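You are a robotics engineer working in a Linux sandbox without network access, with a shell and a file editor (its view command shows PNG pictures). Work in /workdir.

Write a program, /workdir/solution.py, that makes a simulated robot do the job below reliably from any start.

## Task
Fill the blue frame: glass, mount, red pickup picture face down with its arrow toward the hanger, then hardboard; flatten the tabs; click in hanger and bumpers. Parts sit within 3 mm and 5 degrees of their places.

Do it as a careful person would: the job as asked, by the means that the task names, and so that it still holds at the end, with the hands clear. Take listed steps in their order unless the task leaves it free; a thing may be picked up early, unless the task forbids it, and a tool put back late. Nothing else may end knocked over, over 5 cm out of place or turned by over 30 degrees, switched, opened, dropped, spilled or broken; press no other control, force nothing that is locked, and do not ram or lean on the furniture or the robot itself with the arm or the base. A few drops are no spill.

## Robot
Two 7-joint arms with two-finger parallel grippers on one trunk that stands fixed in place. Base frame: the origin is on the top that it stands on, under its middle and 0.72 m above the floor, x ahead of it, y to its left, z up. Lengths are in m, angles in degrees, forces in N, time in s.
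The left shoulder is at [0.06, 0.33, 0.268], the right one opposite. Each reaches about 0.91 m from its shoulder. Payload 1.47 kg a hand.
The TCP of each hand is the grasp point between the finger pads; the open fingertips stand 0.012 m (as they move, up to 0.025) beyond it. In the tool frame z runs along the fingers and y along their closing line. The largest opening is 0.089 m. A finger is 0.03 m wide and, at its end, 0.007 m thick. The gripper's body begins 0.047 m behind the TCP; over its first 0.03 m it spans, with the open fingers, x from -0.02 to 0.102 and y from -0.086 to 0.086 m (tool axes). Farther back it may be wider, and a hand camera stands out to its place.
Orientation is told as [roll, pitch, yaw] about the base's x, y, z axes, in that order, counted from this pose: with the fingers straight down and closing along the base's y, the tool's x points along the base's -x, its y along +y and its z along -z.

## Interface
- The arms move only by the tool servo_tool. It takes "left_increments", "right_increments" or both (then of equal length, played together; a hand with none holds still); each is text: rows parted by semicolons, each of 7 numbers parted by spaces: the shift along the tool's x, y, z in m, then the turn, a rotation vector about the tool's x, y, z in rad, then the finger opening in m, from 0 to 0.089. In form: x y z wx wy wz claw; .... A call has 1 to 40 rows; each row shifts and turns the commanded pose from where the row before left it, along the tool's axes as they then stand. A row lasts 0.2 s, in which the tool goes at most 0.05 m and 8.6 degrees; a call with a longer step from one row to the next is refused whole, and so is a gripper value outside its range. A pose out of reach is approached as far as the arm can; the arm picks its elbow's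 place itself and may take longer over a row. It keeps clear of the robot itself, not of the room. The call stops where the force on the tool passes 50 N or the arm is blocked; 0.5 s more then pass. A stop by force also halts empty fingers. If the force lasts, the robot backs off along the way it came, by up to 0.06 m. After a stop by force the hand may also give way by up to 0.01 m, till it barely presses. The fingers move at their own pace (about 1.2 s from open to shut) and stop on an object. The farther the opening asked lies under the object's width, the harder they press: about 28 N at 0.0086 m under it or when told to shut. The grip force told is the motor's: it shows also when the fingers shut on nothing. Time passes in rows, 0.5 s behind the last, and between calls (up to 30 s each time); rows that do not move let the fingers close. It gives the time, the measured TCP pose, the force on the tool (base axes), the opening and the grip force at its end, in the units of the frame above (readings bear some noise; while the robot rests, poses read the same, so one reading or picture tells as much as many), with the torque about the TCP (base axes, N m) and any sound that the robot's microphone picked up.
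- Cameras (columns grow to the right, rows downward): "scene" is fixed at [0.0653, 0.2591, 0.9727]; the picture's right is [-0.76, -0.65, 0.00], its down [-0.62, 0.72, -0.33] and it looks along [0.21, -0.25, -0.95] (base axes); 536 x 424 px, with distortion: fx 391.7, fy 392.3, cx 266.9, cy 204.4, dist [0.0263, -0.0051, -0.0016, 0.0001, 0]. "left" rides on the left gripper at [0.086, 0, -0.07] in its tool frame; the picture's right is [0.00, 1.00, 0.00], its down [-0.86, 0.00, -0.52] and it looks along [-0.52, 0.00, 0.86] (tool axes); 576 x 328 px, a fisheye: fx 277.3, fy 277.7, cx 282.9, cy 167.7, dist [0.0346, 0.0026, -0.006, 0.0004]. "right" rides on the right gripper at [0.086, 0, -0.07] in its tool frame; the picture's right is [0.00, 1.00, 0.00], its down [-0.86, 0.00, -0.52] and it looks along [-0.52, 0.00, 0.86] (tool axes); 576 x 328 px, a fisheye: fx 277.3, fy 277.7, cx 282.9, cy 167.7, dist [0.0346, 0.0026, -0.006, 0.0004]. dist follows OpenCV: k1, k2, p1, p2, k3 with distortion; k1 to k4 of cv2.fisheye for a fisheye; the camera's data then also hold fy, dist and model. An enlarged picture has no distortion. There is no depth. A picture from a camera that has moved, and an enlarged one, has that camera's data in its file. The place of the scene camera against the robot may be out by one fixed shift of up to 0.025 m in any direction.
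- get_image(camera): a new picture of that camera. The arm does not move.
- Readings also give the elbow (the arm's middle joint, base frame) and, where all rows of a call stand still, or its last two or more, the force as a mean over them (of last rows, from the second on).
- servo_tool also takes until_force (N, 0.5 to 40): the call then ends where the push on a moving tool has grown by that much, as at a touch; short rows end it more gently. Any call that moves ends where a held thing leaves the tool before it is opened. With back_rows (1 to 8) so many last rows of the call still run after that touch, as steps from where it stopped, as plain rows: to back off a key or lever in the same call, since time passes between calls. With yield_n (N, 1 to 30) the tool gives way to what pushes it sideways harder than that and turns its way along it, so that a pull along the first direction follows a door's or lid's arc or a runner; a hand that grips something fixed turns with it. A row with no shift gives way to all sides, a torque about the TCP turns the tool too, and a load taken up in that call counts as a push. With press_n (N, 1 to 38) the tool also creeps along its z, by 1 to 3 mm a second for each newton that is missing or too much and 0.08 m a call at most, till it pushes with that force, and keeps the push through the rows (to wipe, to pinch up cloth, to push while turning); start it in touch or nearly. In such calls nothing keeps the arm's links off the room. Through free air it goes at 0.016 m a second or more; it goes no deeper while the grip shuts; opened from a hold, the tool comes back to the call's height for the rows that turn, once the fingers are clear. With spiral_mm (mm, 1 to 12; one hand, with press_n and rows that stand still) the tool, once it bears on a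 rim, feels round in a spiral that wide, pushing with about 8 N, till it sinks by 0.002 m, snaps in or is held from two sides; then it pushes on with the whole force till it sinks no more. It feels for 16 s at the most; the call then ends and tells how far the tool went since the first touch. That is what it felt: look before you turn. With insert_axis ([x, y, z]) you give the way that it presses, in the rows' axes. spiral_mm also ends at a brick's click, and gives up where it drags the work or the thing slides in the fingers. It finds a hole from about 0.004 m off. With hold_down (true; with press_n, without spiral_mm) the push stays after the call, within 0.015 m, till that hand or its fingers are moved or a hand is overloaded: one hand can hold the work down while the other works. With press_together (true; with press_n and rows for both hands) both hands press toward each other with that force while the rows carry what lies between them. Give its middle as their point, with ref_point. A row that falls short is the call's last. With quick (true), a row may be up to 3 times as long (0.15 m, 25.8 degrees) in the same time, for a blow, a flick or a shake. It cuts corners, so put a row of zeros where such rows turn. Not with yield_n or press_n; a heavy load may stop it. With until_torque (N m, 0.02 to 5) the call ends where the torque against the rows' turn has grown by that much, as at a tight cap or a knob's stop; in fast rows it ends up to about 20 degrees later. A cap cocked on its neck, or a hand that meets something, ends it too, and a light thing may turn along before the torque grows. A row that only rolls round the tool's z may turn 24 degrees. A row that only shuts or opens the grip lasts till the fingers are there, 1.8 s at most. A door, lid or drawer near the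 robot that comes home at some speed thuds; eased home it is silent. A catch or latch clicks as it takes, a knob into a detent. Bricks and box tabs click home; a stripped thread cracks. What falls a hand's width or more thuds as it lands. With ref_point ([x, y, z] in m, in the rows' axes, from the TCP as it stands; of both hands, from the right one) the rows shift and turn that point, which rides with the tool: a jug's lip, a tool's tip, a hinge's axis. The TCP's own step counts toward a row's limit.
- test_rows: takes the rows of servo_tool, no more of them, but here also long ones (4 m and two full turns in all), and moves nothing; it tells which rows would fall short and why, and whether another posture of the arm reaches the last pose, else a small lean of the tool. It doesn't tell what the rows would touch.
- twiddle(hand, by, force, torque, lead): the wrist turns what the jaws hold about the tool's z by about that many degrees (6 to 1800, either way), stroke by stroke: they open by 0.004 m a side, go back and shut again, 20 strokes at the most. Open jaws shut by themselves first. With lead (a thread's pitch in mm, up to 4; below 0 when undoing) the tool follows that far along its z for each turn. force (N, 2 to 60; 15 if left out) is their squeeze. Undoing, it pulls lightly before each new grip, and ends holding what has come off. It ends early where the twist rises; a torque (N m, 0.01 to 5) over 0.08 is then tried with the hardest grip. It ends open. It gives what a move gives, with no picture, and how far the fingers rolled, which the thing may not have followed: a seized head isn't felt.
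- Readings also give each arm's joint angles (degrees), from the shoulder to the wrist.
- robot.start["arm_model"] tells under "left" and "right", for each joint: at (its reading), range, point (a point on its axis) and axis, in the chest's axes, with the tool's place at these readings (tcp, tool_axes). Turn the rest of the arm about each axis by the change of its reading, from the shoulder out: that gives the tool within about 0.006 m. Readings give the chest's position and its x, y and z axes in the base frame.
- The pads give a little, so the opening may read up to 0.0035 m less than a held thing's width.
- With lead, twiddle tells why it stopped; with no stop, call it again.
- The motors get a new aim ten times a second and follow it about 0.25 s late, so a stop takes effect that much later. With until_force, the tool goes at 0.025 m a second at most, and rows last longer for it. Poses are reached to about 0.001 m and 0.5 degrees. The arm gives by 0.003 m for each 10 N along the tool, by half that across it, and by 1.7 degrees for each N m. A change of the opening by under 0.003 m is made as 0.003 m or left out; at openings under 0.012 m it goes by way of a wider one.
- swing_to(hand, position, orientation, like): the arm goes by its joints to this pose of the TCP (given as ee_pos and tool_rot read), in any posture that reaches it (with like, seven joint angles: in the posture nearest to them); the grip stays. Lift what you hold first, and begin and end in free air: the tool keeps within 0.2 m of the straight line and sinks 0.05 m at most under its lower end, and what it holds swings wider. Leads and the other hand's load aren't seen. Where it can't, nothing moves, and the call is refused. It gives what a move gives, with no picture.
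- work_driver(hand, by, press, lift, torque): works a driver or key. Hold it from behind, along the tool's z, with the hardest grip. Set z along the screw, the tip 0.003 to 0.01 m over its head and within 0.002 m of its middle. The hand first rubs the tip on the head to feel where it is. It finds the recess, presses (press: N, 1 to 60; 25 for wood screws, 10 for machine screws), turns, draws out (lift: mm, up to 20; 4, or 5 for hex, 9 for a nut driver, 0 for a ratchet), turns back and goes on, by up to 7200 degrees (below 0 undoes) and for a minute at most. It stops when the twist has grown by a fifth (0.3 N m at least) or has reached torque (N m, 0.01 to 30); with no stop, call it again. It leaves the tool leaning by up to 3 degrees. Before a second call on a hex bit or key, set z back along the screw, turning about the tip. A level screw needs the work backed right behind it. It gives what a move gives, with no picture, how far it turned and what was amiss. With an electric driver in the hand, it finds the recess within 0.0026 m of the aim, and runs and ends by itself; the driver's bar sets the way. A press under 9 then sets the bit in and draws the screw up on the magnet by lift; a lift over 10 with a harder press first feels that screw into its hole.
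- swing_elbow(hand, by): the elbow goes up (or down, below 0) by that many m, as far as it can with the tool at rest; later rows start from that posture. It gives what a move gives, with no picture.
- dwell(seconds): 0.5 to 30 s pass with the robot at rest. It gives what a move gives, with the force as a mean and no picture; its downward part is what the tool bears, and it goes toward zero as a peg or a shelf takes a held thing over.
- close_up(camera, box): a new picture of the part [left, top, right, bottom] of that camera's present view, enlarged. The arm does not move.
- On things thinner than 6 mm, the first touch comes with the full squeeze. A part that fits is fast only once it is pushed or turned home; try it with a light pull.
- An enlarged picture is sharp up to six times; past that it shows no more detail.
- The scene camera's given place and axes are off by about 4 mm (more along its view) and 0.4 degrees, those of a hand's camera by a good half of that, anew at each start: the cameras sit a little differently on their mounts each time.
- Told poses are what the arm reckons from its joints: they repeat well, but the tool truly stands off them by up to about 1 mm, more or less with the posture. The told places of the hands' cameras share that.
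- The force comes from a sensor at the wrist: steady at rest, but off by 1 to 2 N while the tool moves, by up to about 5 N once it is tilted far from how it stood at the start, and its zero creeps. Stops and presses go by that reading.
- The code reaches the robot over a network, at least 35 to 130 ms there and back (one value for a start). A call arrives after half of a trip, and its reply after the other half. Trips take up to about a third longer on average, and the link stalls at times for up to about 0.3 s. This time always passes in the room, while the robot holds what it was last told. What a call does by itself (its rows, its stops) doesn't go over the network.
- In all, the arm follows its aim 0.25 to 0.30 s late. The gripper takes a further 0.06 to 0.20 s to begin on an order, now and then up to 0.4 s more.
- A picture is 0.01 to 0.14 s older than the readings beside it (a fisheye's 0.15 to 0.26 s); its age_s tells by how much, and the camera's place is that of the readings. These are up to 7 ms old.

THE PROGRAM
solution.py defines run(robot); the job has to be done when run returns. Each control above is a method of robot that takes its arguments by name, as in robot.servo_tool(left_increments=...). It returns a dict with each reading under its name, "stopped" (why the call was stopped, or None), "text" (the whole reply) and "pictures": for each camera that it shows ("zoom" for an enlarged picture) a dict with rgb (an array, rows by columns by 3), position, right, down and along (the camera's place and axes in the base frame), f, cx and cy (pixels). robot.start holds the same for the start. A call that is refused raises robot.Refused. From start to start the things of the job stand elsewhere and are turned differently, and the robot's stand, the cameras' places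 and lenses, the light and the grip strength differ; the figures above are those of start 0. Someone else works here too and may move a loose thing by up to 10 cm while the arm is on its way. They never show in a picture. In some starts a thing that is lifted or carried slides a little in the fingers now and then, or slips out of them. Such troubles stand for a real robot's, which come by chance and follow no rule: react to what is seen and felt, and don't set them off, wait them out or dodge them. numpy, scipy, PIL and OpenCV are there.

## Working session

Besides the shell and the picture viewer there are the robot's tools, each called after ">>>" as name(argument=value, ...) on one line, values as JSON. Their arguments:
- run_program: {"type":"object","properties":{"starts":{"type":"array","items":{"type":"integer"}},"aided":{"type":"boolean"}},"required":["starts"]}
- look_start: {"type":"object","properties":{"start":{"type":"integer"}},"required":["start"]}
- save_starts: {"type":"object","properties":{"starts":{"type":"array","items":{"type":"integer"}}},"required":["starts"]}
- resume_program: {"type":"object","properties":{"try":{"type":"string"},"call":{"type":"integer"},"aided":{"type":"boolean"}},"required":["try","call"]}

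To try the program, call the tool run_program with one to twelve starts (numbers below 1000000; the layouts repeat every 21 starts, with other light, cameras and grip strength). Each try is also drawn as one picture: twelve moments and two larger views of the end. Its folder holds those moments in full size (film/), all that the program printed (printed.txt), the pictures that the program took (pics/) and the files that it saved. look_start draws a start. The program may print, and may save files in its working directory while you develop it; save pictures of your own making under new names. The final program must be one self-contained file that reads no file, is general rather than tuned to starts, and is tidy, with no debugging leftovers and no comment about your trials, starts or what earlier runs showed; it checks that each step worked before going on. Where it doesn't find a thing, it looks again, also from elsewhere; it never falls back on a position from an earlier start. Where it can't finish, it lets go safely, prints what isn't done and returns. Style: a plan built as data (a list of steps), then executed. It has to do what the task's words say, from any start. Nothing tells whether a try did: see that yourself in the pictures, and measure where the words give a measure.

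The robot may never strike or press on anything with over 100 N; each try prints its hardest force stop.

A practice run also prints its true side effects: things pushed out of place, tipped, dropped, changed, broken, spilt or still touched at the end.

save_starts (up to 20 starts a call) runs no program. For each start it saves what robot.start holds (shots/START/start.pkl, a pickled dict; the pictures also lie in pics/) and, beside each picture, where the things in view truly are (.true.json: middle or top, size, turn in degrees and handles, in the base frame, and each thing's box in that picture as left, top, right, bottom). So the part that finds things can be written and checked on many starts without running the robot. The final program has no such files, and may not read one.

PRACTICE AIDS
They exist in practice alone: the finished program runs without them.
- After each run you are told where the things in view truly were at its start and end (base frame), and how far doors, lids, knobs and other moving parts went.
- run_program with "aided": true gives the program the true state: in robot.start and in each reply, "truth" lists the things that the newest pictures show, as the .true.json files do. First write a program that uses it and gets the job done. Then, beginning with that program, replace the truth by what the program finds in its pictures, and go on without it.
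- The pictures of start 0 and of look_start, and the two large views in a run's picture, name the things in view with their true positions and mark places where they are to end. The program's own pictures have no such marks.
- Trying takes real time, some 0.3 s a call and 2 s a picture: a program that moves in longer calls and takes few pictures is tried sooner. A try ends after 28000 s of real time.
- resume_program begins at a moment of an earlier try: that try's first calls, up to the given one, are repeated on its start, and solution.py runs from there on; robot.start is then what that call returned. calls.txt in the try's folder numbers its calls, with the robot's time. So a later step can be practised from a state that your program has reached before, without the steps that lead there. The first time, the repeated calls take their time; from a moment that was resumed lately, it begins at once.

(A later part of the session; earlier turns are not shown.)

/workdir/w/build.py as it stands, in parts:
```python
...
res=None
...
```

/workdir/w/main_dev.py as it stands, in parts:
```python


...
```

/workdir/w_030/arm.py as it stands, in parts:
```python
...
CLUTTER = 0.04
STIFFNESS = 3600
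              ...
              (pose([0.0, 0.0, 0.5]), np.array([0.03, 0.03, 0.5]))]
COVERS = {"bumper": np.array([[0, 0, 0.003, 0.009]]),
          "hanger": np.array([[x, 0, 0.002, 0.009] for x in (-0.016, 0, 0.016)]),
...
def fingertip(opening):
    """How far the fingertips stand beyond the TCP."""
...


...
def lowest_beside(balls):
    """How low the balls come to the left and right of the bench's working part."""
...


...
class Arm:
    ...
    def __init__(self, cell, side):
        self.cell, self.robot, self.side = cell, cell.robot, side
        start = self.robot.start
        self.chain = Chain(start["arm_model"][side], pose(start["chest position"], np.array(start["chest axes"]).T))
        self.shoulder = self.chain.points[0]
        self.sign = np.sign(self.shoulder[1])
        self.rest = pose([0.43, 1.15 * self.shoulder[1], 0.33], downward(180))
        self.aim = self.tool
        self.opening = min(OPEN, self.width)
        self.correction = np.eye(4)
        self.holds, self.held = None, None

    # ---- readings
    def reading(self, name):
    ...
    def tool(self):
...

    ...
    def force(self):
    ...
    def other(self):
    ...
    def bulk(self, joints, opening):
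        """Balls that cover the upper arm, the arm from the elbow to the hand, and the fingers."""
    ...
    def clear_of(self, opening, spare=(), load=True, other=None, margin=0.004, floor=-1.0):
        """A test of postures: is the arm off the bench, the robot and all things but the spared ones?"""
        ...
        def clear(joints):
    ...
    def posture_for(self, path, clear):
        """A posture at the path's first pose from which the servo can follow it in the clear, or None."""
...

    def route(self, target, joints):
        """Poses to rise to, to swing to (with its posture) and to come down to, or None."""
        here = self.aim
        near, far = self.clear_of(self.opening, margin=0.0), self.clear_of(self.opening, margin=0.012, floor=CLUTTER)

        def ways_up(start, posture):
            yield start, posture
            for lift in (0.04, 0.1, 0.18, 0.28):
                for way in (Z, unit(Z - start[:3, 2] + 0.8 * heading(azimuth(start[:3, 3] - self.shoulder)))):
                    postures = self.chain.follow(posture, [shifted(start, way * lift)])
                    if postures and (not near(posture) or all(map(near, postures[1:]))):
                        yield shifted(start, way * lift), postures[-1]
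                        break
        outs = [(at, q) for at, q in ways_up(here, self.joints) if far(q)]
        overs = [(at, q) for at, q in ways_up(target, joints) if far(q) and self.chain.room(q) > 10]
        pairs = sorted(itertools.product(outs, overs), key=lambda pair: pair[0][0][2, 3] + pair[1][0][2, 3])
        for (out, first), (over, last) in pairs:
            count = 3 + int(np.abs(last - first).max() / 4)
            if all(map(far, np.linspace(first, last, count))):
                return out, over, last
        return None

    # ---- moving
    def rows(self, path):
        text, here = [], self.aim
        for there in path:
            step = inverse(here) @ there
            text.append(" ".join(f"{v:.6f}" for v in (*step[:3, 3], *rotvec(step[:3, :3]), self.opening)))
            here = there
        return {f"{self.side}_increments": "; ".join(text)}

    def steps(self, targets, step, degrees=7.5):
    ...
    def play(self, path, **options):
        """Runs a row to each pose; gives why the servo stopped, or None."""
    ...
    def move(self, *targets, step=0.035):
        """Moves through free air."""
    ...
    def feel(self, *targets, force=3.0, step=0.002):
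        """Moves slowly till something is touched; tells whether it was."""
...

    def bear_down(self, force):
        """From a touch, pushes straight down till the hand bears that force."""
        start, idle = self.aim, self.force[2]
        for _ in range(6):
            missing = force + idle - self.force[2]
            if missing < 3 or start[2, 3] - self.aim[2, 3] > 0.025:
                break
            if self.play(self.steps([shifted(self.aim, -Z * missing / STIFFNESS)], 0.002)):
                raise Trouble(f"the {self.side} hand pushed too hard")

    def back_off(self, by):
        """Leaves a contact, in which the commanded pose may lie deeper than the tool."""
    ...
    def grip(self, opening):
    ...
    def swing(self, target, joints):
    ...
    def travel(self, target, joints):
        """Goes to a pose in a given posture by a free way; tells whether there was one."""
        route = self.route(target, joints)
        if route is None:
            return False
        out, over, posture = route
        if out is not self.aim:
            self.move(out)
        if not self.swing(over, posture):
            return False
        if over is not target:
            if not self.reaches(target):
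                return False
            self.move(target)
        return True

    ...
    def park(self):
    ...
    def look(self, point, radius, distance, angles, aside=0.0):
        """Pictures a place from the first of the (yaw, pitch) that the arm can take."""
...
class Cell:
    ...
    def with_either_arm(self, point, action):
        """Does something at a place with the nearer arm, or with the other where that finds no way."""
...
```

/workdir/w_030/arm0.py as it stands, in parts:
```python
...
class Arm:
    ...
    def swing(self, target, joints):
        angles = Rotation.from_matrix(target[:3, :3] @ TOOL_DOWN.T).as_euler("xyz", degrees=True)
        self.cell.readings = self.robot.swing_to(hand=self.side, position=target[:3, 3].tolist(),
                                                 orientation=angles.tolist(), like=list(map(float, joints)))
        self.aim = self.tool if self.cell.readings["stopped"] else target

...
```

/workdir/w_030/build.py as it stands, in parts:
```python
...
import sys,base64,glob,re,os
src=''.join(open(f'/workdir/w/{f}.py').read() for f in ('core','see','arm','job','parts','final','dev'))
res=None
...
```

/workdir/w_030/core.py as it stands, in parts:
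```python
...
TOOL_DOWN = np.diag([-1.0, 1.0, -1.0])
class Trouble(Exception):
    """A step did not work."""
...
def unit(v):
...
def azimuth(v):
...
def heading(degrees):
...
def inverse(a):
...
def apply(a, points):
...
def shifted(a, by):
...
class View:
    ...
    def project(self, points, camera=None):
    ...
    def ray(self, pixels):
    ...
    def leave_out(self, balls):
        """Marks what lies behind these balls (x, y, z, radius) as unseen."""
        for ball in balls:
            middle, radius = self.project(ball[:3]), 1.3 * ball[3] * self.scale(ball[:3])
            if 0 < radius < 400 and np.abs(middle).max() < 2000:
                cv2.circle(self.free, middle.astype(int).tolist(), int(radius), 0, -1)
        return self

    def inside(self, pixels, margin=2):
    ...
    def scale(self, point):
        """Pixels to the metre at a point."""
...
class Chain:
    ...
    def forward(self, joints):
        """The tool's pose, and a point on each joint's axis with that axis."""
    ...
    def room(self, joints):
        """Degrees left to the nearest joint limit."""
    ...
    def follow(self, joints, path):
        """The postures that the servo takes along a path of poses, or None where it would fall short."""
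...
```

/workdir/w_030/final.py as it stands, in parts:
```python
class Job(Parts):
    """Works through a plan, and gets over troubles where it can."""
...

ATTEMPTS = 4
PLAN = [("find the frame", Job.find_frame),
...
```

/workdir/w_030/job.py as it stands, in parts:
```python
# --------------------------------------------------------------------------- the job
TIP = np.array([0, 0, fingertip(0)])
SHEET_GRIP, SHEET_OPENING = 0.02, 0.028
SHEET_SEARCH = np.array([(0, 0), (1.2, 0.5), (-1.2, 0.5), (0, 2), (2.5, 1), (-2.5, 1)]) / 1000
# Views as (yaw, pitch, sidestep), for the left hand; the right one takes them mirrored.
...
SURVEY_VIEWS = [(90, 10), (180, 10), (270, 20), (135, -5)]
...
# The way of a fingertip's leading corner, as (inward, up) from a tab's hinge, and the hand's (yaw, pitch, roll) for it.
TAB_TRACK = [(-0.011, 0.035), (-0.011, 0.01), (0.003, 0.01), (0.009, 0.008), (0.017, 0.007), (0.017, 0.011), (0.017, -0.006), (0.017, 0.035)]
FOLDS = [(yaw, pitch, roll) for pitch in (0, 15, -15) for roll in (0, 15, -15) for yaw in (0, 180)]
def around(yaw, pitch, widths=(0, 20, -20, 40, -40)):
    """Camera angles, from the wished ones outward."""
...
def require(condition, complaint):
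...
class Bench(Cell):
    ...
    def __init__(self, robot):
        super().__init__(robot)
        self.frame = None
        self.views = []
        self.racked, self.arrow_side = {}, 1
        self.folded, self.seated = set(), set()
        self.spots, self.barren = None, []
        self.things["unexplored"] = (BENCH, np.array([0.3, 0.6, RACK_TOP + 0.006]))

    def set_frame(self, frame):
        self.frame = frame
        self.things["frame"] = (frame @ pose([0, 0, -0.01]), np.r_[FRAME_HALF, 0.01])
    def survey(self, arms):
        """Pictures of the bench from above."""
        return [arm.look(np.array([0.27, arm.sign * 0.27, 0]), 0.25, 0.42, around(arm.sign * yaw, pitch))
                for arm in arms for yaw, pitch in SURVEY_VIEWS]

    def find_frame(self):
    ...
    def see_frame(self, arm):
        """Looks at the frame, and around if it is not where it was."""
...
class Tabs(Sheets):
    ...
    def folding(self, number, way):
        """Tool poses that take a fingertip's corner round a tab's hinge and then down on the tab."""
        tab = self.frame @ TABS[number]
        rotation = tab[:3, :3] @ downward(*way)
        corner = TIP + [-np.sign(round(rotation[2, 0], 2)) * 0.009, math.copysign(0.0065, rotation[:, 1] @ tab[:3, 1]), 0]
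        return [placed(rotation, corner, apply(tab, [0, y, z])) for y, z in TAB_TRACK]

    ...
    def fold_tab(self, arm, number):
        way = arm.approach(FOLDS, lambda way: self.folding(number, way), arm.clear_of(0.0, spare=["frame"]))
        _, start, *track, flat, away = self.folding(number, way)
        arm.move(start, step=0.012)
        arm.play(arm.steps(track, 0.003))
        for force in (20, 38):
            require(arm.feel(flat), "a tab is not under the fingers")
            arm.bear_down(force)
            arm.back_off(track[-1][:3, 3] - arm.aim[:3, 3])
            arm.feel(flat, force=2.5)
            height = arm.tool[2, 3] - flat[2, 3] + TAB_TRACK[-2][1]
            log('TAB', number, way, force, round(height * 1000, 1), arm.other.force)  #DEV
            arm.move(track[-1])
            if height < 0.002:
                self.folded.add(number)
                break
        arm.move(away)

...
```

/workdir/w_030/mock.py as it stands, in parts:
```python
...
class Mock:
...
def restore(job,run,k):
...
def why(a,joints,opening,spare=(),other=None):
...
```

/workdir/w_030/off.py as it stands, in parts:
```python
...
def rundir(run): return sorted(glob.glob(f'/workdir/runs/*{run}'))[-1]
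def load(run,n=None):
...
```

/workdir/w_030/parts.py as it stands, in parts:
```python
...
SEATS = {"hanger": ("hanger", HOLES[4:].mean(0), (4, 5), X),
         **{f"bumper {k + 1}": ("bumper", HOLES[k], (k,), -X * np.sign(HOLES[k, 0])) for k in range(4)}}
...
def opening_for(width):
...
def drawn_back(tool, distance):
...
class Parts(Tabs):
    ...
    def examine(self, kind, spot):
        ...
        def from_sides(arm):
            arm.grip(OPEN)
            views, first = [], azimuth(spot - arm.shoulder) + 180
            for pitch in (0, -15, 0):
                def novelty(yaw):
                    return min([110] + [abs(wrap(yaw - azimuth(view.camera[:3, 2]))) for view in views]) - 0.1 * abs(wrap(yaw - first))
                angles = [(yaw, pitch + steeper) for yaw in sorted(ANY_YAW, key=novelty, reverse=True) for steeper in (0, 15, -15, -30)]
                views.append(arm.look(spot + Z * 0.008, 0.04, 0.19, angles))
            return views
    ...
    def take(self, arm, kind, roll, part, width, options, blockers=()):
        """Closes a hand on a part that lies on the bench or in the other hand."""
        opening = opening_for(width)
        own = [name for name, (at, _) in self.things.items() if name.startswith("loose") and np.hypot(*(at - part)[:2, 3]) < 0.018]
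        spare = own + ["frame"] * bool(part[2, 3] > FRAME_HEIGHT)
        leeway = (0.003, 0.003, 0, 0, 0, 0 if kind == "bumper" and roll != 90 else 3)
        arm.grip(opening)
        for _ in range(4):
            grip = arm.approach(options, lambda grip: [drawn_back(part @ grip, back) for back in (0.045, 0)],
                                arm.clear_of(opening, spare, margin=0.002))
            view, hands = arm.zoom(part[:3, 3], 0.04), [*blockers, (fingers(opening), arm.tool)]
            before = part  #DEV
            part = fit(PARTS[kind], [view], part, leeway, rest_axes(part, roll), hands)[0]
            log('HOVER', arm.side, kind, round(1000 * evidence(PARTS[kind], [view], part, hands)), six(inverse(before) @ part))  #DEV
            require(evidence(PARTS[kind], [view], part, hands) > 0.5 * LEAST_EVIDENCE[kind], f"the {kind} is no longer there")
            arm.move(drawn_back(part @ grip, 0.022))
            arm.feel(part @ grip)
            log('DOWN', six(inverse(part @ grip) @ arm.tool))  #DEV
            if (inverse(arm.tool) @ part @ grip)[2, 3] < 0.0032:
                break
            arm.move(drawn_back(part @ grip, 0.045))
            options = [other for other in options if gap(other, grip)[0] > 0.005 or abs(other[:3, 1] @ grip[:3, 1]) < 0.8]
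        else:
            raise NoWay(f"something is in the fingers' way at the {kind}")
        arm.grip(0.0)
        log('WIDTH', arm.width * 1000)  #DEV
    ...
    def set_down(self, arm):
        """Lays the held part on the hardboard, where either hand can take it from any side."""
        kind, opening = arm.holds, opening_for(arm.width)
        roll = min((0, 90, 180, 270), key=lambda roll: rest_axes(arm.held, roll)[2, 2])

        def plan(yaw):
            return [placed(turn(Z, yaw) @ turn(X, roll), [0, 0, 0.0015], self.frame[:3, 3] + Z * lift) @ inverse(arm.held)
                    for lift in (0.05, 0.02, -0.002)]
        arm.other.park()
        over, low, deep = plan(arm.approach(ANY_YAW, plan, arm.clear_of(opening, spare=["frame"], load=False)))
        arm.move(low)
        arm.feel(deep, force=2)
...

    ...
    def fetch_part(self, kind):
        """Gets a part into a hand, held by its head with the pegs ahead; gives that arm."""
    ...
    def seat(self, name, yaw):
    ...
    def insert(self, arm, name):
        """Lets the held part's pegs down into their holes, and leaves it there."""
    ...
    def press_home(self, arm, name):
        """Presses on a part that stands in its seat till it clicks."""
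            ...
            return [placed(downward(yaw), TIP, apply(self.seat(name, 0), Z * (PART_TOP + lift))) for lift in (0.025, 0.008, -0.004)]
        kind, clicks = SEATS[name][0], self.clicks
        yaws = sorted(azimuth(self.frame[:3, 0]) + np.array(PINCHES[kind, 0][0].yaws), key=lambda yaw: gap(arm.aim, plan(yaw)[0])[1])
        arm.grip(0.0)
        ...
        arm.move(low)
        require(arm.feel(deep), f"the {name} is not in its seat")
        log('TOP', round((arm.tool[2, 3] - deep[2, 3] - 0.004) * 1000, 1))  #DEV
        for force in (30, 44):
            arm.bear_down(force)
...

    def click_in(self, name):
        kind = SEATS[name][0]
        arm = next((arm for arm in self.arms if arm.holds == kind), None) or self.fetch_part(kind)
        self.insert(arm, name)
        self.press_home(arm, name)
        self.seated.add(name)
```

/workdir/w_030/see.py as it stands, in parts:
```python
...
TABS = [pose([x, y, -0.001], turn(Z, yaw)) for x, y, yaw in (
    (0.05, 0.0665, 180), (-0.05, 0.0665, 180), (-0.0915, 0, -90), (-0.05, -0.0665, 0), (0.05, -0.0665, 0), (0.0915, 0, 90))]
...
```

```bash
cd /workdir; grep -B12 "^TROUBLE the right hand finds no free way call 85" runs/030_start3/log.txt | grep -E " (se|sw) " | tail -3 | cut -c1-200;  grep -B60 "^TROUBLE the right hand finds no free way call 85" runs/030_start3/log.txt | grep -E " (se|sw) r" | tail -2 | cut -c1-200; grep -B3 -A3 "^TROUBLE the right hand finds no free way call 341" runs/030_start3/log.txt | cut -c1-200; grep -E "^#33[0-9] " runs/030_start3/log.txt | cut -c1-200; grep -A4 "^TROUBLE the right hand finds no free way call 85" runs/030_start3/log.txt | cut -c1-200; grep REFUSED runs/030_*/log.txt | sed -E 's/\{.*\}//' | sort | uniq -c
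```

```text
#83 152 se l [344.2  10.3  56.7] [  0   0 -90] F [ 0.   0.2 -0.1] w 0.0 q [ 48  10   0 138   0  33 138]   
#84 155 se l [344.5  10.5  36.5] [  0   0 -90] F [-0.3 -0.1  0.9] w 0.0 q [ 48  13   0 138   0  30 138] {'until_force': 2.5} TOUCH 
#85 156 se l [344.8  10.3  74.8] [  0   0 -90] F [ 0.1 -0.1  0.1] w 0.0 q [ 48   7   0 137   0  36 138]   
#59 118 sw r [179.4  11.5 573.1] [ 0 -5  0] F [ 0.  -0.2  0. ] w 88.8 q [  68   -3    6   60   -5  122 -109]   
#61 120 se r [179.7  10.4 292.8] [ 0 -5  0] F [-0.2  0.   0.3] w 88.8 q [  71  -24    2  130   -4   73 -106]   
#339 pic left [134, 0, 430, 296] click in the hanger
#340 588 sw l [345.5 195.2 308.4] [  0  -5 135] F [ 0.3 -0.6  0.1] w 0.0 q [ 26 -28   0 129  -1  84 -18]   
#341 pic left [135, 0, 431, 296] click in the hanger
TROUBLE the right hand finds no free way call 341 ['click_in', 'fetch_part', 'pick_part', 'list_parts', 'survey', 'look', 'approach']
#342 591 se l [347.9 192.7 348.6] [  0  -5 135] F [-0.1 -0.4  0.2] w 0.0 q [ 26 -27   0 122  -1  90 -18]   
#343 592 se r [  88.5 -176.2  173.7] [  0 -30 -60] F [-0.4 -0.5 -0.3] w 88.4 q [ 95 -38   2 159 -11  87 -21]   
#344 595 sw l [269.7 247.6 325. ] [ 0 10 90] F [ 0.  -0.3  0.3] w 0.0 q [ 12 -53   0 143   9  89 -79]   
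#331 565 se r [ 108.7 -211.5  104.4] [  0 -30 -60] F [-0.1 -0.5  0. ] w 88.4 q [ 92 -39   0 172 -14  75 -21]   
#332 pic right [224, 62, 342, 180] click in the hanger
#333 574 se r [  98.8 -194.   139.1] [  0 -30 -60] F [-0.5 -0.6 -0.5] w 88.4 q [ 94 -40   1 166 -12  82 -21]   
#334 578 sw l [270.6 247.2 325.1] [ 0 10 90] F [-0.2 -0.1  0. ] w 0.0 q [ 11 -53   0 143  10  88 -79]   
#335 pic left [135, 0, 431, 296] click in the hanger
#336 581 sw l [293.2 270.7 325.4] [   0   10 -180] F [-0.3 -0.3  0.2] w 0.0 q [ 16 -57   0 146  -2  82  17]   
#337 pic left [135, 0, 431, 296] click in the hanger
#338 584 sw l [270.5 236.4 324. ] [  0  20 -90] F [-0.3 -0.2  0. ] w 0.0 q [ 37 -40   2 135 -14  97 129]   
#339 pic left [134, 0, 430, 296] click in the hanger
TROUBLE the right hand finds no free way call 85 ['lay_sheet', 'fetch_sheet', 'park', 'approach']
#86 157 se l [345.   10.1 114.9] [  0   0 -90] F [ 0.  -0.1  0. ] w 0.0 q [ 48   2   1 135   0  43 138]   
#87 159 se r [175.6  11.3 332.7] [ 0 -5  0] F [ 0.1  0.  -0.2] w 88.8 q [  71  -24    2  124   -4   79 -106]   
#88 161 se r [175.9  10.1 512.8] [ 0 -5  0] F [ 0.   0.1 -0.1] w 88.8 q [  70  -14    4   83   -4  109 -108]   
#89 164 sw r [ 429.6 -379.7  329.9] [  0   0 180] F [ 0.2 -0.1 -0.1] w 88.8 q [ -7 -20   0 121   0  80  -8]   
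      1 runs/030_start1/log.txt:REFUSED swing_to  it found no way there; nothing moved
      4 runs/030_start3/log.txt:REFUSED swing_to  it found no way there; nothing moved
```

```bash
cd /workdir; cat > w/y2.py <<'E'
exec(open('/workdir/w/mock.py').read())
import time
def setup(run,k,ql,qr,ol,orr):
    st=pickle.load(open(rundir(run)+'/start.pkl','rb'))
    m=Mock(st,{'left_joint angles':np.array(ql,float),'right_joint angles':np.array(qr,float),'left_grip_width':ol,'right_grip_width':orr})
    job=Job(m); restore(job,run,k); job.left.opening=ol; job.right.opening=orr
    return m,job
if __name__=='__main__':
  for k,ql,qr,ol in((6,[48,7,0,137,0,36,138],[71,-24,2,130,-4,73,-106],0),(10,[26,-28,0,129,-1,84,-18],[94,-40,1,166,-12,82,-21],.088)):
    m,job=setup('030_start3',k,ql,qr,ol,.088)
    a=job.right
    print('here',why(a,a.joints,.088))
    for lift in (.04,.1,.18,.28):
        for way in (Z, unit(Z - a.aim[:3, 2] + 0.8 * heading(azimuth(a.aim[:3, 3] - a.shoulder)))):
            q=a.chain.follow(a.joints,[shifted(a.aim,way*lift)])
            print(lift,way,q and [why(a,x,.088) for x in q if why(a,x,.088)][:2], q and a.clear_of(.088,margin=.012,floor=CLUTTER)(q[-1]))
    t=time.time()
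    try: a.park(); print('parked')
    except NoWay as e: print(e)
    print(time.time()-t)
E
python w/y2.py
```

```text
here {}
0.04 [0. 0. 1.] [] False
0.04 [0.09 0.35 0.93] [{'partner': -6.7}] False
0.1 [0. 0. 1.] [{'partner': -1.2}, {'partner': -3.8}] False
0.1 [0.09 0.35 0.93] [{'partner': -12.7}, {'partner': -22.5}] False
0.18 [0. 0. 1.] [{'partner': -3.8}, {'partner': -1.9}] True
0.18 [0.09 0.35 0.93] [{'partner': -9.9}, {'partner': -20.4}] False
0.28 [0. 0. 1.] [{'partner': -0.3}, {'partner': -3.8}] True
0.28 [0.09 0.35 0.93] None None
parked
0.11358952522277832
here {}
0.04 [0. 0. 1.] [{'side': -1000.0}, {'side': -1000.0}] True
0.04 [-0.01  0.54  0.84] [{'body': -10.1}, {'body': -21.0}] False
0.1 [0. 0. 1.] [{'side': -1000.0}, {'side': -1000.0}] False
0.1 [-0.01  0.54  0.84] [{'body': -12.7}, {'body': -26.2}] False
0.18 [0. 0. 1.] [{'side': -1000.0}, {'side': -1000.0}] True
0.18 [-0.01  0.54  0.84] [{'body': -11.4}, {'body': -23.6}] False
0.28 [0. 0. 1.] [{'side': -1000.0}, {'side': -1000.0}] True
0.28 [-0.01  0.54  0.84] [{'body': -11.8}, {'body': -24.5}] False
the right hand finds no free way
0.3126530647277832
```

```bash
cd /workdir; python - <<'E'
import re
def sub(f,a,b,n=1):
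    s=open(f'w/{f}.py').read(); assert s.count(a)>=1,(f,a); assert n!=1 or s.count(a)==1,(f,a,s.count(a)); open(f'w/{f}.py','w').write(s.replace(a,b))
sub('core','''        for ball in balls:
            middle, radius = self.project(ball[:3]), 1.3 * ball[3] * self.scale(ball[:3])
            if 0 < radius < 400 and np.abs(middle).max() < 2000:
                cv2.circle(self.free, middle.astype(int).tolist(), int(radius), 0, -1)
        return self
''','''        height, width = self.free.shape
        rays = self.ray(np.dstack(np.meshgrid(np.arange(2, width, 4), np.arange(2, height, 4))))
        middles = balls[:, :3] - self.eye
        grazing = np.sqrt(np.maximum(np.sum(middles ** 2, 1) - (balls[:, 3] + 0.003) ** 2, 0))
        self.free = cv2.resize(np.all(rays @ middles.T < grazing, axis=2).astype(np.uint8), (width, height))
        return self
''')
s=open('w/arm.py').read()
a=s.index('    def route(self, target, joints):'); b=s.index('    # ---- moving')
s=s[:a]+'''    def ways_up(self, start, joints):
        """Poses over a start, with their postures, that the servo reaches in the clear."""
        near = self.clear_of(self.opening, margin=0.0)
        outward, homeward = (heading(azimuth(v)) for v in (start[:3, 3] - self.shoulder, self.rest[:3, 3] - start[:3, 3]))
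        yield start, joints
        for lift in (0.04, 0.1, 0.18, 0.28):
            for way in (Z, unit(Z - start[:3, 2] + 0.8 * outward), unit(Z + 0.7 * homeward), unit(Z - 0.5 * outward)):
                postures = self.chain.follow(joints, [shifted(start, way * lift)])
                if postures and (not near(joints) or all(map(near, postures[1:]))):
                    yield shifted(start, way * lift), postures[-1]
                    break

    def route(self, target, joints):
        """Poses with their postures: one to rise to, and those to swing through till over the target; or None."""
        far = self.clear_of(self.opening, margin=0.012, floor=CLUTTER)

        def free(first, last):
            line = np.linspace(first[1], last[1], 3 + int(np.abs(last[1] - first[1]).max() / 4))
            return all(map(far, line[::-4])) and all(map(far, line))
        outs = [out for out in self.ways_up(self.aim, self.joints) if far(out[1])]
        overs = [over for over in self.ways_up(target, joints) if far(over[1]) and self.chain.room(over[1]) > 10]
        for out, over in sorted(itertools.product(outs, overs), key=lambda pair: pair[0][0][2, 3] + pair[1][0][2, 3]):
            if free(out, over):
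                return [out, over]
        hubs = [(self.chain.forward(hub)[0], hub) for hub in HUBS if far(hub)]
        ways = [[out] for out in outs if overs]
        for way in ways:
            over = next((over for over in overs if len(way) > 1 and free(way[-1], over)), None)
            if over:
                return way + [over]
            reached = [free(way[-1], hub) for hub in hubs]
            ways += [way + [hub] for hub in itertools.compress(hubs, reached)]
            hubs = [hub for hub, taken in zip(hubs, reached) if not taken]
        return None

'''+s[b:]
open('w/arm.py','w').write(s)
sub('arm','''        out, over, posture = route
        if out is not self.aim:
            self.move(out)
        if not self.swing(over, posture):
            return False
        if over is not target:
''','''        if route[0][0] is not self.aim:
            self.move(route[0][0])
        if not all(self.swing(*stop) for stop in route[1:]):
            return False
        if route[-1][0] is not target:
''')
sub('arm','''COVERS = {"bumper"''','''# High postures, fingers down, through which an arm swings where the straight way is barred.
HUBS = [np.array([swing, shoulder, 0, elbow, 0, 180.0 - shoulder - elbow, roll]) for swing in (0, 35, 70, 100)
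        for shoulder, elbow in ((-20, 120), (-15, 85), (15, 95)) for roll in (-110, 0, 110)]
COVERS = {"bumper"''')
sub('arm','''    def bear_down(self, force):
        """From a touch, pushes straight down till the hand bears that force."""
        start, idle = self.aim, self.force[2]
        for _ in range(6):
            missing = force + idle - self.force[2]
            if missing < 3 or start[2, 3] - self.aim[2, 3] > 0.025:
                break
            if self.play(self.steps([shifted(self.aim, -Z * missing / STIFFNESS)], 0.002)):
                raise Trouble(f"the {self.side} hand pushed too hard")
''','''    def bear_down(self, force):
        """From a touch, pushes straight down till the hand bears that force."""
        start = self.aim
        for _ in range(7):
            missing = min(force - self.force[2], 46 - np.linalg.norm(self.force))
            if missing < 2 or start[2, 3] - self.aim[2, 3] > 0.025:
                break
            if self.play(self.steps([shifted(self.aim, -Z * missing / STIFFNESS)], 0.002)):
                raise Trouble(f"the {self.side} hand pushed too hard")
''')
sub('job','''        return [arm.look(np.array([0.27, arm.sign * 0.27, 0]), 0.25, 0.42, around(arm.sign * yaw, pitch))
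                for arm in arms for yaw, pitch in SURVEY_VIEWS]
''','''        views = []
        for arm, (yaw, pitch) in itertools.product(arms, SURVEY_VIEWS):
            arm.other.park()
            with contextlib.suppress(NoWay):
                views.append(arm.look(np.array([0.27, arm.sign * 0.27, 0]), 0.25, 0.42, around(arm.sign * yaw, pitch)))
        require(views, "the hands get no view of the bench")
        return views
''')
sub('job','TAB_TRACK = [(-0.011, 0.035), (-0.011, 0.01),','TAB_TRACK = [(-0.016, 0.035), (-0.016, 0.01),')
sub('job','''        corner = TIP + [-np.sign(round(rotation[2, 0], 2)) * 0.009, math.copysign(0.0065, rotation[:, 1] @ tab[:3, 1]), 0]
        return''','''        corner = max(TIP_CORNERS, key=lambda corner: rotation @ corner @ (tab[:3, 1] - tab[:3, 2] * 0.5))
        corner = corner * [abs(np.sign(way[1])), 1, 1]
        return''')
sub('job','''TIP = np.array([0, 0, fingertip(0)])
''','''TIP = np.array([0, 0, fingertip(0)])
TIP_CORNERS = np.array([TIP + [x, y, 0] for x in (-0.009, 0.009) for y in (-0.0065, 0.0065)])
''')
sub('job','''            height = arm.tool[2, 3] - flat[2, 3] + TAB_TRACK[-2][1]
''','''            height = apply(inverse(self.frame @ TABS[number]) @ arm.tool, TIP_CORNERS)[:, 2].min()
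''')
sub('job','''        self.folded, self.seated = set(), set()
''','''        self.folded, self.seated = set(), {}
''')
sub('parts','''for steeper in (0, 15, -15, -30)]''','''for steeper in (0, 15, -15)]''')
sub('parts','''            arm.move(drawn_back(part @ grip, 0.022))
            arm.feel(part @ grip)
''','''            arm.feel(part @ grip, step=0.003)
''')
sub('parts','''        arm.grip(opening)
        arm.holds = None
        arm.back_off(away[:3, 3] - home[:3, 3])
''','''        arm.grip(opening)
        arm.holds, self.seated[name] = None, clicks
        arm.back_off(away[:3, 3] - home[:3, 3])
''')
sub('parts','''        kind, opening = arm.holds, opening_for(arm.width)
        self.see_frame(arm)
''','''        kind, opening, clicks = arm.holds, opening_for(arm.width), self.clicks
        self.see_frame(arm)
''')
sub('parts','''        kind, clicks = SEATS[name][0], self.clicks
''','''        kind, clicks = SEATS[name][0], self.seated[name]
''')
sub('parts','''        require(arm.feel(deep), f"the {name} is not in its seat")
''','''        if not arm.feel(deep):
            self.spots = None
            del self.seated[name]
            raise Trouble(f"the {name} is not in its seat")
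''')
sub('parts','for force in (30, 44):','for force in (25, 35, 43):')
sub('parts','''        kind = SEATS[name][0]
        arm = next((arm for arm in self.arms if arm.holds == kind), None) or self.fetch_part(kind)
        self.insert(arm, name)
        self.press_home(arm, name)
        self.seated.add(name)
''','''        kind = SEATS[name][0]
        if name in self.seated:
            self.with_either_arm(self.seat(name, 0)[:3, 3], lambda arm: (self.see_frame(arm), self.press_home(arm, name)))
        else:
            arm = next((arm for arm in self.arms if arm.holds == kind), None) or self.fetch_part(kind)
            self.insert(arm, name)
            self.press_home(arm, name)
''')
sub('final','ATTEMPTS = 4','ATTEMPTS = 5')
E
python w/y2.py | grep -v '^0\.'; grep -h "^PRESS" runs/030_*/log.txt | cut -c1-60 | paste - - - | column -t | head; grep -h -A3 "^TOP" runs/030_start0/log.txt | cut -c1-150
```

```text
here {}
parked
here {}
the right hand finds no free way
1.2213027477264404
TOP -0.9
#358 560 se l [309.7 150.9  51.9] [  0   0 179] F [-6.8  6.1 21.8] w 0.0 q [ 35  -9   1 162   0  28  35]   
#359 561 se l [309.9 150.9  51.9] [  0   0 179] F [-8.9  7.6 27.5] w 0.0 q [ 35  -9   1 161   0  28  35]   
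PRESS 30 [-8.9  7.6 27.5] 0bash: column: command not found
```

```bash
cd /workdir; cat > w/y3.py <<'E'
__name__='x'
exec(open('/workdir/w/y2.py').read())
m,job=setup('030_start3',10,[26,-28,0,129,-1,84,-18],[94,-40,1,166,-12,82,-21],.088,.088)
a=job.right
far=a.clear_of(.088,margin=.012,floor=CLUTTER)
q=a.posture_for([a.rest],a.clear_of(.088)); print(q)
outs=[o for o in a.ways_up(a.aim,a.joints)]; print([(o[1].round(),far(o[1])) for o in outs])
print([far(h) for h in HUBS])
print('beside',lowest_beside(np.vstack(a.bulk(a.joints,.088)[:2])))
for o in outs:
  if far(o[1]):
    for h in (HUBS[28],HUBS[31],HUBS[19]):
        print(o[1].round(),h,[ (why(a,x,.088),round(lowest_beside(np.vstack(a.bulk(x,.088)[:2])),3)) for x in np.linspace(o[1],h,20) if not far(x)][:3])
E
python w/y3.py | cut -c1-260
```

```text
[ -7.63 -20.55   0.   120.7    0.    79.85  -7.61]
[(array([ 94., -40.,   1., 166., -12.,  82., -21.]), np.True_), (array([ 94., -44.,   1., 161., -12.,  91., -23.]), np.True_)]
[np.True_, np.True_, np.True_, np.True_, np.True_, np.True_, np.True_, np.True_, np.True_, np.True_, np.True_, np.True_, np.True_, np.True_, np.True_, np.True_, np.True_, np.True_, np.True_, np.True_, np.True_, np.True_, np.True_, np.True_, np.False_, np.False
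beside 0.4223839221499473
[ 94. -40.   1. 166. -12.  82. -21.] [100. -20.   0. 120.   0.  80.   0.] [({'body': -8.4}, np.float64(0.426)), ({'body': -17.0}, np.float64(1.0)), ({'body': -25.4}, np.float64(1.0))]
[ 94. -40.   1. 166. -12.  82. -21.] [100. -15.   0.  85.   0. 110.   0.] [({'body': -13.1}, np.float64(0.427)), ({'body': -25.8}, np.float64(1.0)), ({'body': -37.5}, np.float64(1.0))]
[ 94. -40.   1. 166. -12.  82. -21.] [ 70. -20.   0. 120.   0.  80.   0.] [({'body': -8.0}, np.float64(0.426)), ({'body': -14.9}, np.float64(1.0)), ({'body': -19.7}, np.float64(1.0))]
[ 94. -44.   1. 161. -12.  91. -23.] [100. -20.   0. 120.   0.  80.   0.] [({'body': -7.2, 'side': -1000.0}, np.float64(0.413)), ({'body': -14.8, 'side': -1000.0}, np.float64(0.418)), ({'body': -22.2}, np.float64(0.422))]
[ 94. -44.   1. 161. -12.  91. -23.] [100. -15.   0.  85.   0. 110.   0.] [({'body': -10.6, 'side': -1000.0}, np.float64(0.414)), ({'body': -20.9, 'side': -1000.0}, np.float64(0.419)), ({'body': -30.6}, np.float64(0.424))]
[ 94. -44.   1. 161. -12.  91. -23.] [ 70. -20.   0. 120.   0.  80.   0.] [({'body': -6.8, 'side': -1000.0}, np.float64(0.413)), ({'body': -13.0, 'side': -1000.0}, np.float64(0.418)), ({'body': -17.4}, np.float64(0.422))]
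```

```bash
cd /workdir; cat > w/ed.py <<'E'
def sub(f,a,b,n=1):
    s=open(f'/workdir/w/{f}.py').read(); assert s.count(a)>=1,(f,a); assert n!=1 or s.count(a)==1,(f,a,s.count(a)); open(f'/workdir/w/{f}.py','w').write(s.replace(a,b))
def swap(f,start,end,new):
    s=open(f'/workdir/w/{f}.py').read(); a=s.index(start); b=s.index(end,a) if end else len(s); open(f'/workdir/w/{f}.py','w').write(s[:a]+new+s[b:])
E
python - <<'E'
exec(open('/workdir/w/ed.py').read())
sub('arm','''        self.holds, self.held = None, None
''','''        self.holds, self.held = None, None
        self.trail = collections.deque(maxlen=8)
''')
sub('arm','for hub in HUBS if far(hub)]','for hub in (*self.trail, *HUBS) if far(hub)]')
sub('arm','''        angles = Rotation.from_matrix(target[:3, :3] @ TOOL_DOWN.T).as_euler("xyz", degrees=True)
''','''        angles = Rotation.from_matrix(target[:3, :3] @ TOOL_DOWN.T).as_euler("xyz", degrees=True)
        self.trail.append(self.joints)
''')
sub('job','''        corner = max(TIP_CORNERS, key=lambda corner: rotation @ corner @ (tab[:3, 1] - tab[:3, 2] * 0.5))
        corner = corner * [abs(np.sign(way[1])), 1, 1]
''','''        corner = max(TIP_CORNERS * [way[1] != 0, 1, 1], key=lambda corner: rotation @ corner @ (2 * tab[:3, 1] - tab[:3, 2]))
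''')
E
grep -E "^#3(2[4-9]|3[0-3]) " runs/030_start3/log.txt | cut -c1-200; python w/build.py
```

```text
#325 558 se r [ 141.3 -237.1  111.8] [   0  -15 -135] F [-0.2 -0.6 -0.2] w 88.4 q [ 32 -61  20 177  16  79 -11]   
#326 pic right [222, 62, 341, 180] click in the hanger
#327 561 sw r [ 187.5 -281.4   90.1] [  0 -45 150] F [ 0.  -0.4 -0.4] w 88.4 q [ -6 -14  -2 162  16  76  13]   
#328 pic right [223, 62, 341, 180] click in the hanger
#329 564 sw r [ 108.7 -211.3  144.2] [  0 -30 -60] F [ 0.  -0.8 -0.3] w 88.4 q [ 93 -45   0 168 -13  85 -22]   
#331 565 se r [ 108.7 -211.5  104.4] [  0 -30 -60] F [-0.1 -0.5  0. ] w 88.4 q [ 92 -39   0 172 -14  75 -21]   
#332 pic right [224, 62, 342, 180] click in the hanger
#333 574 se r [  98.8 -194.   139.1] [  0 -30 -60] F [-0.5 -0.6 -0.5] w 88.4 q [ 94 -40   1 166 -12  82 -21]   
```

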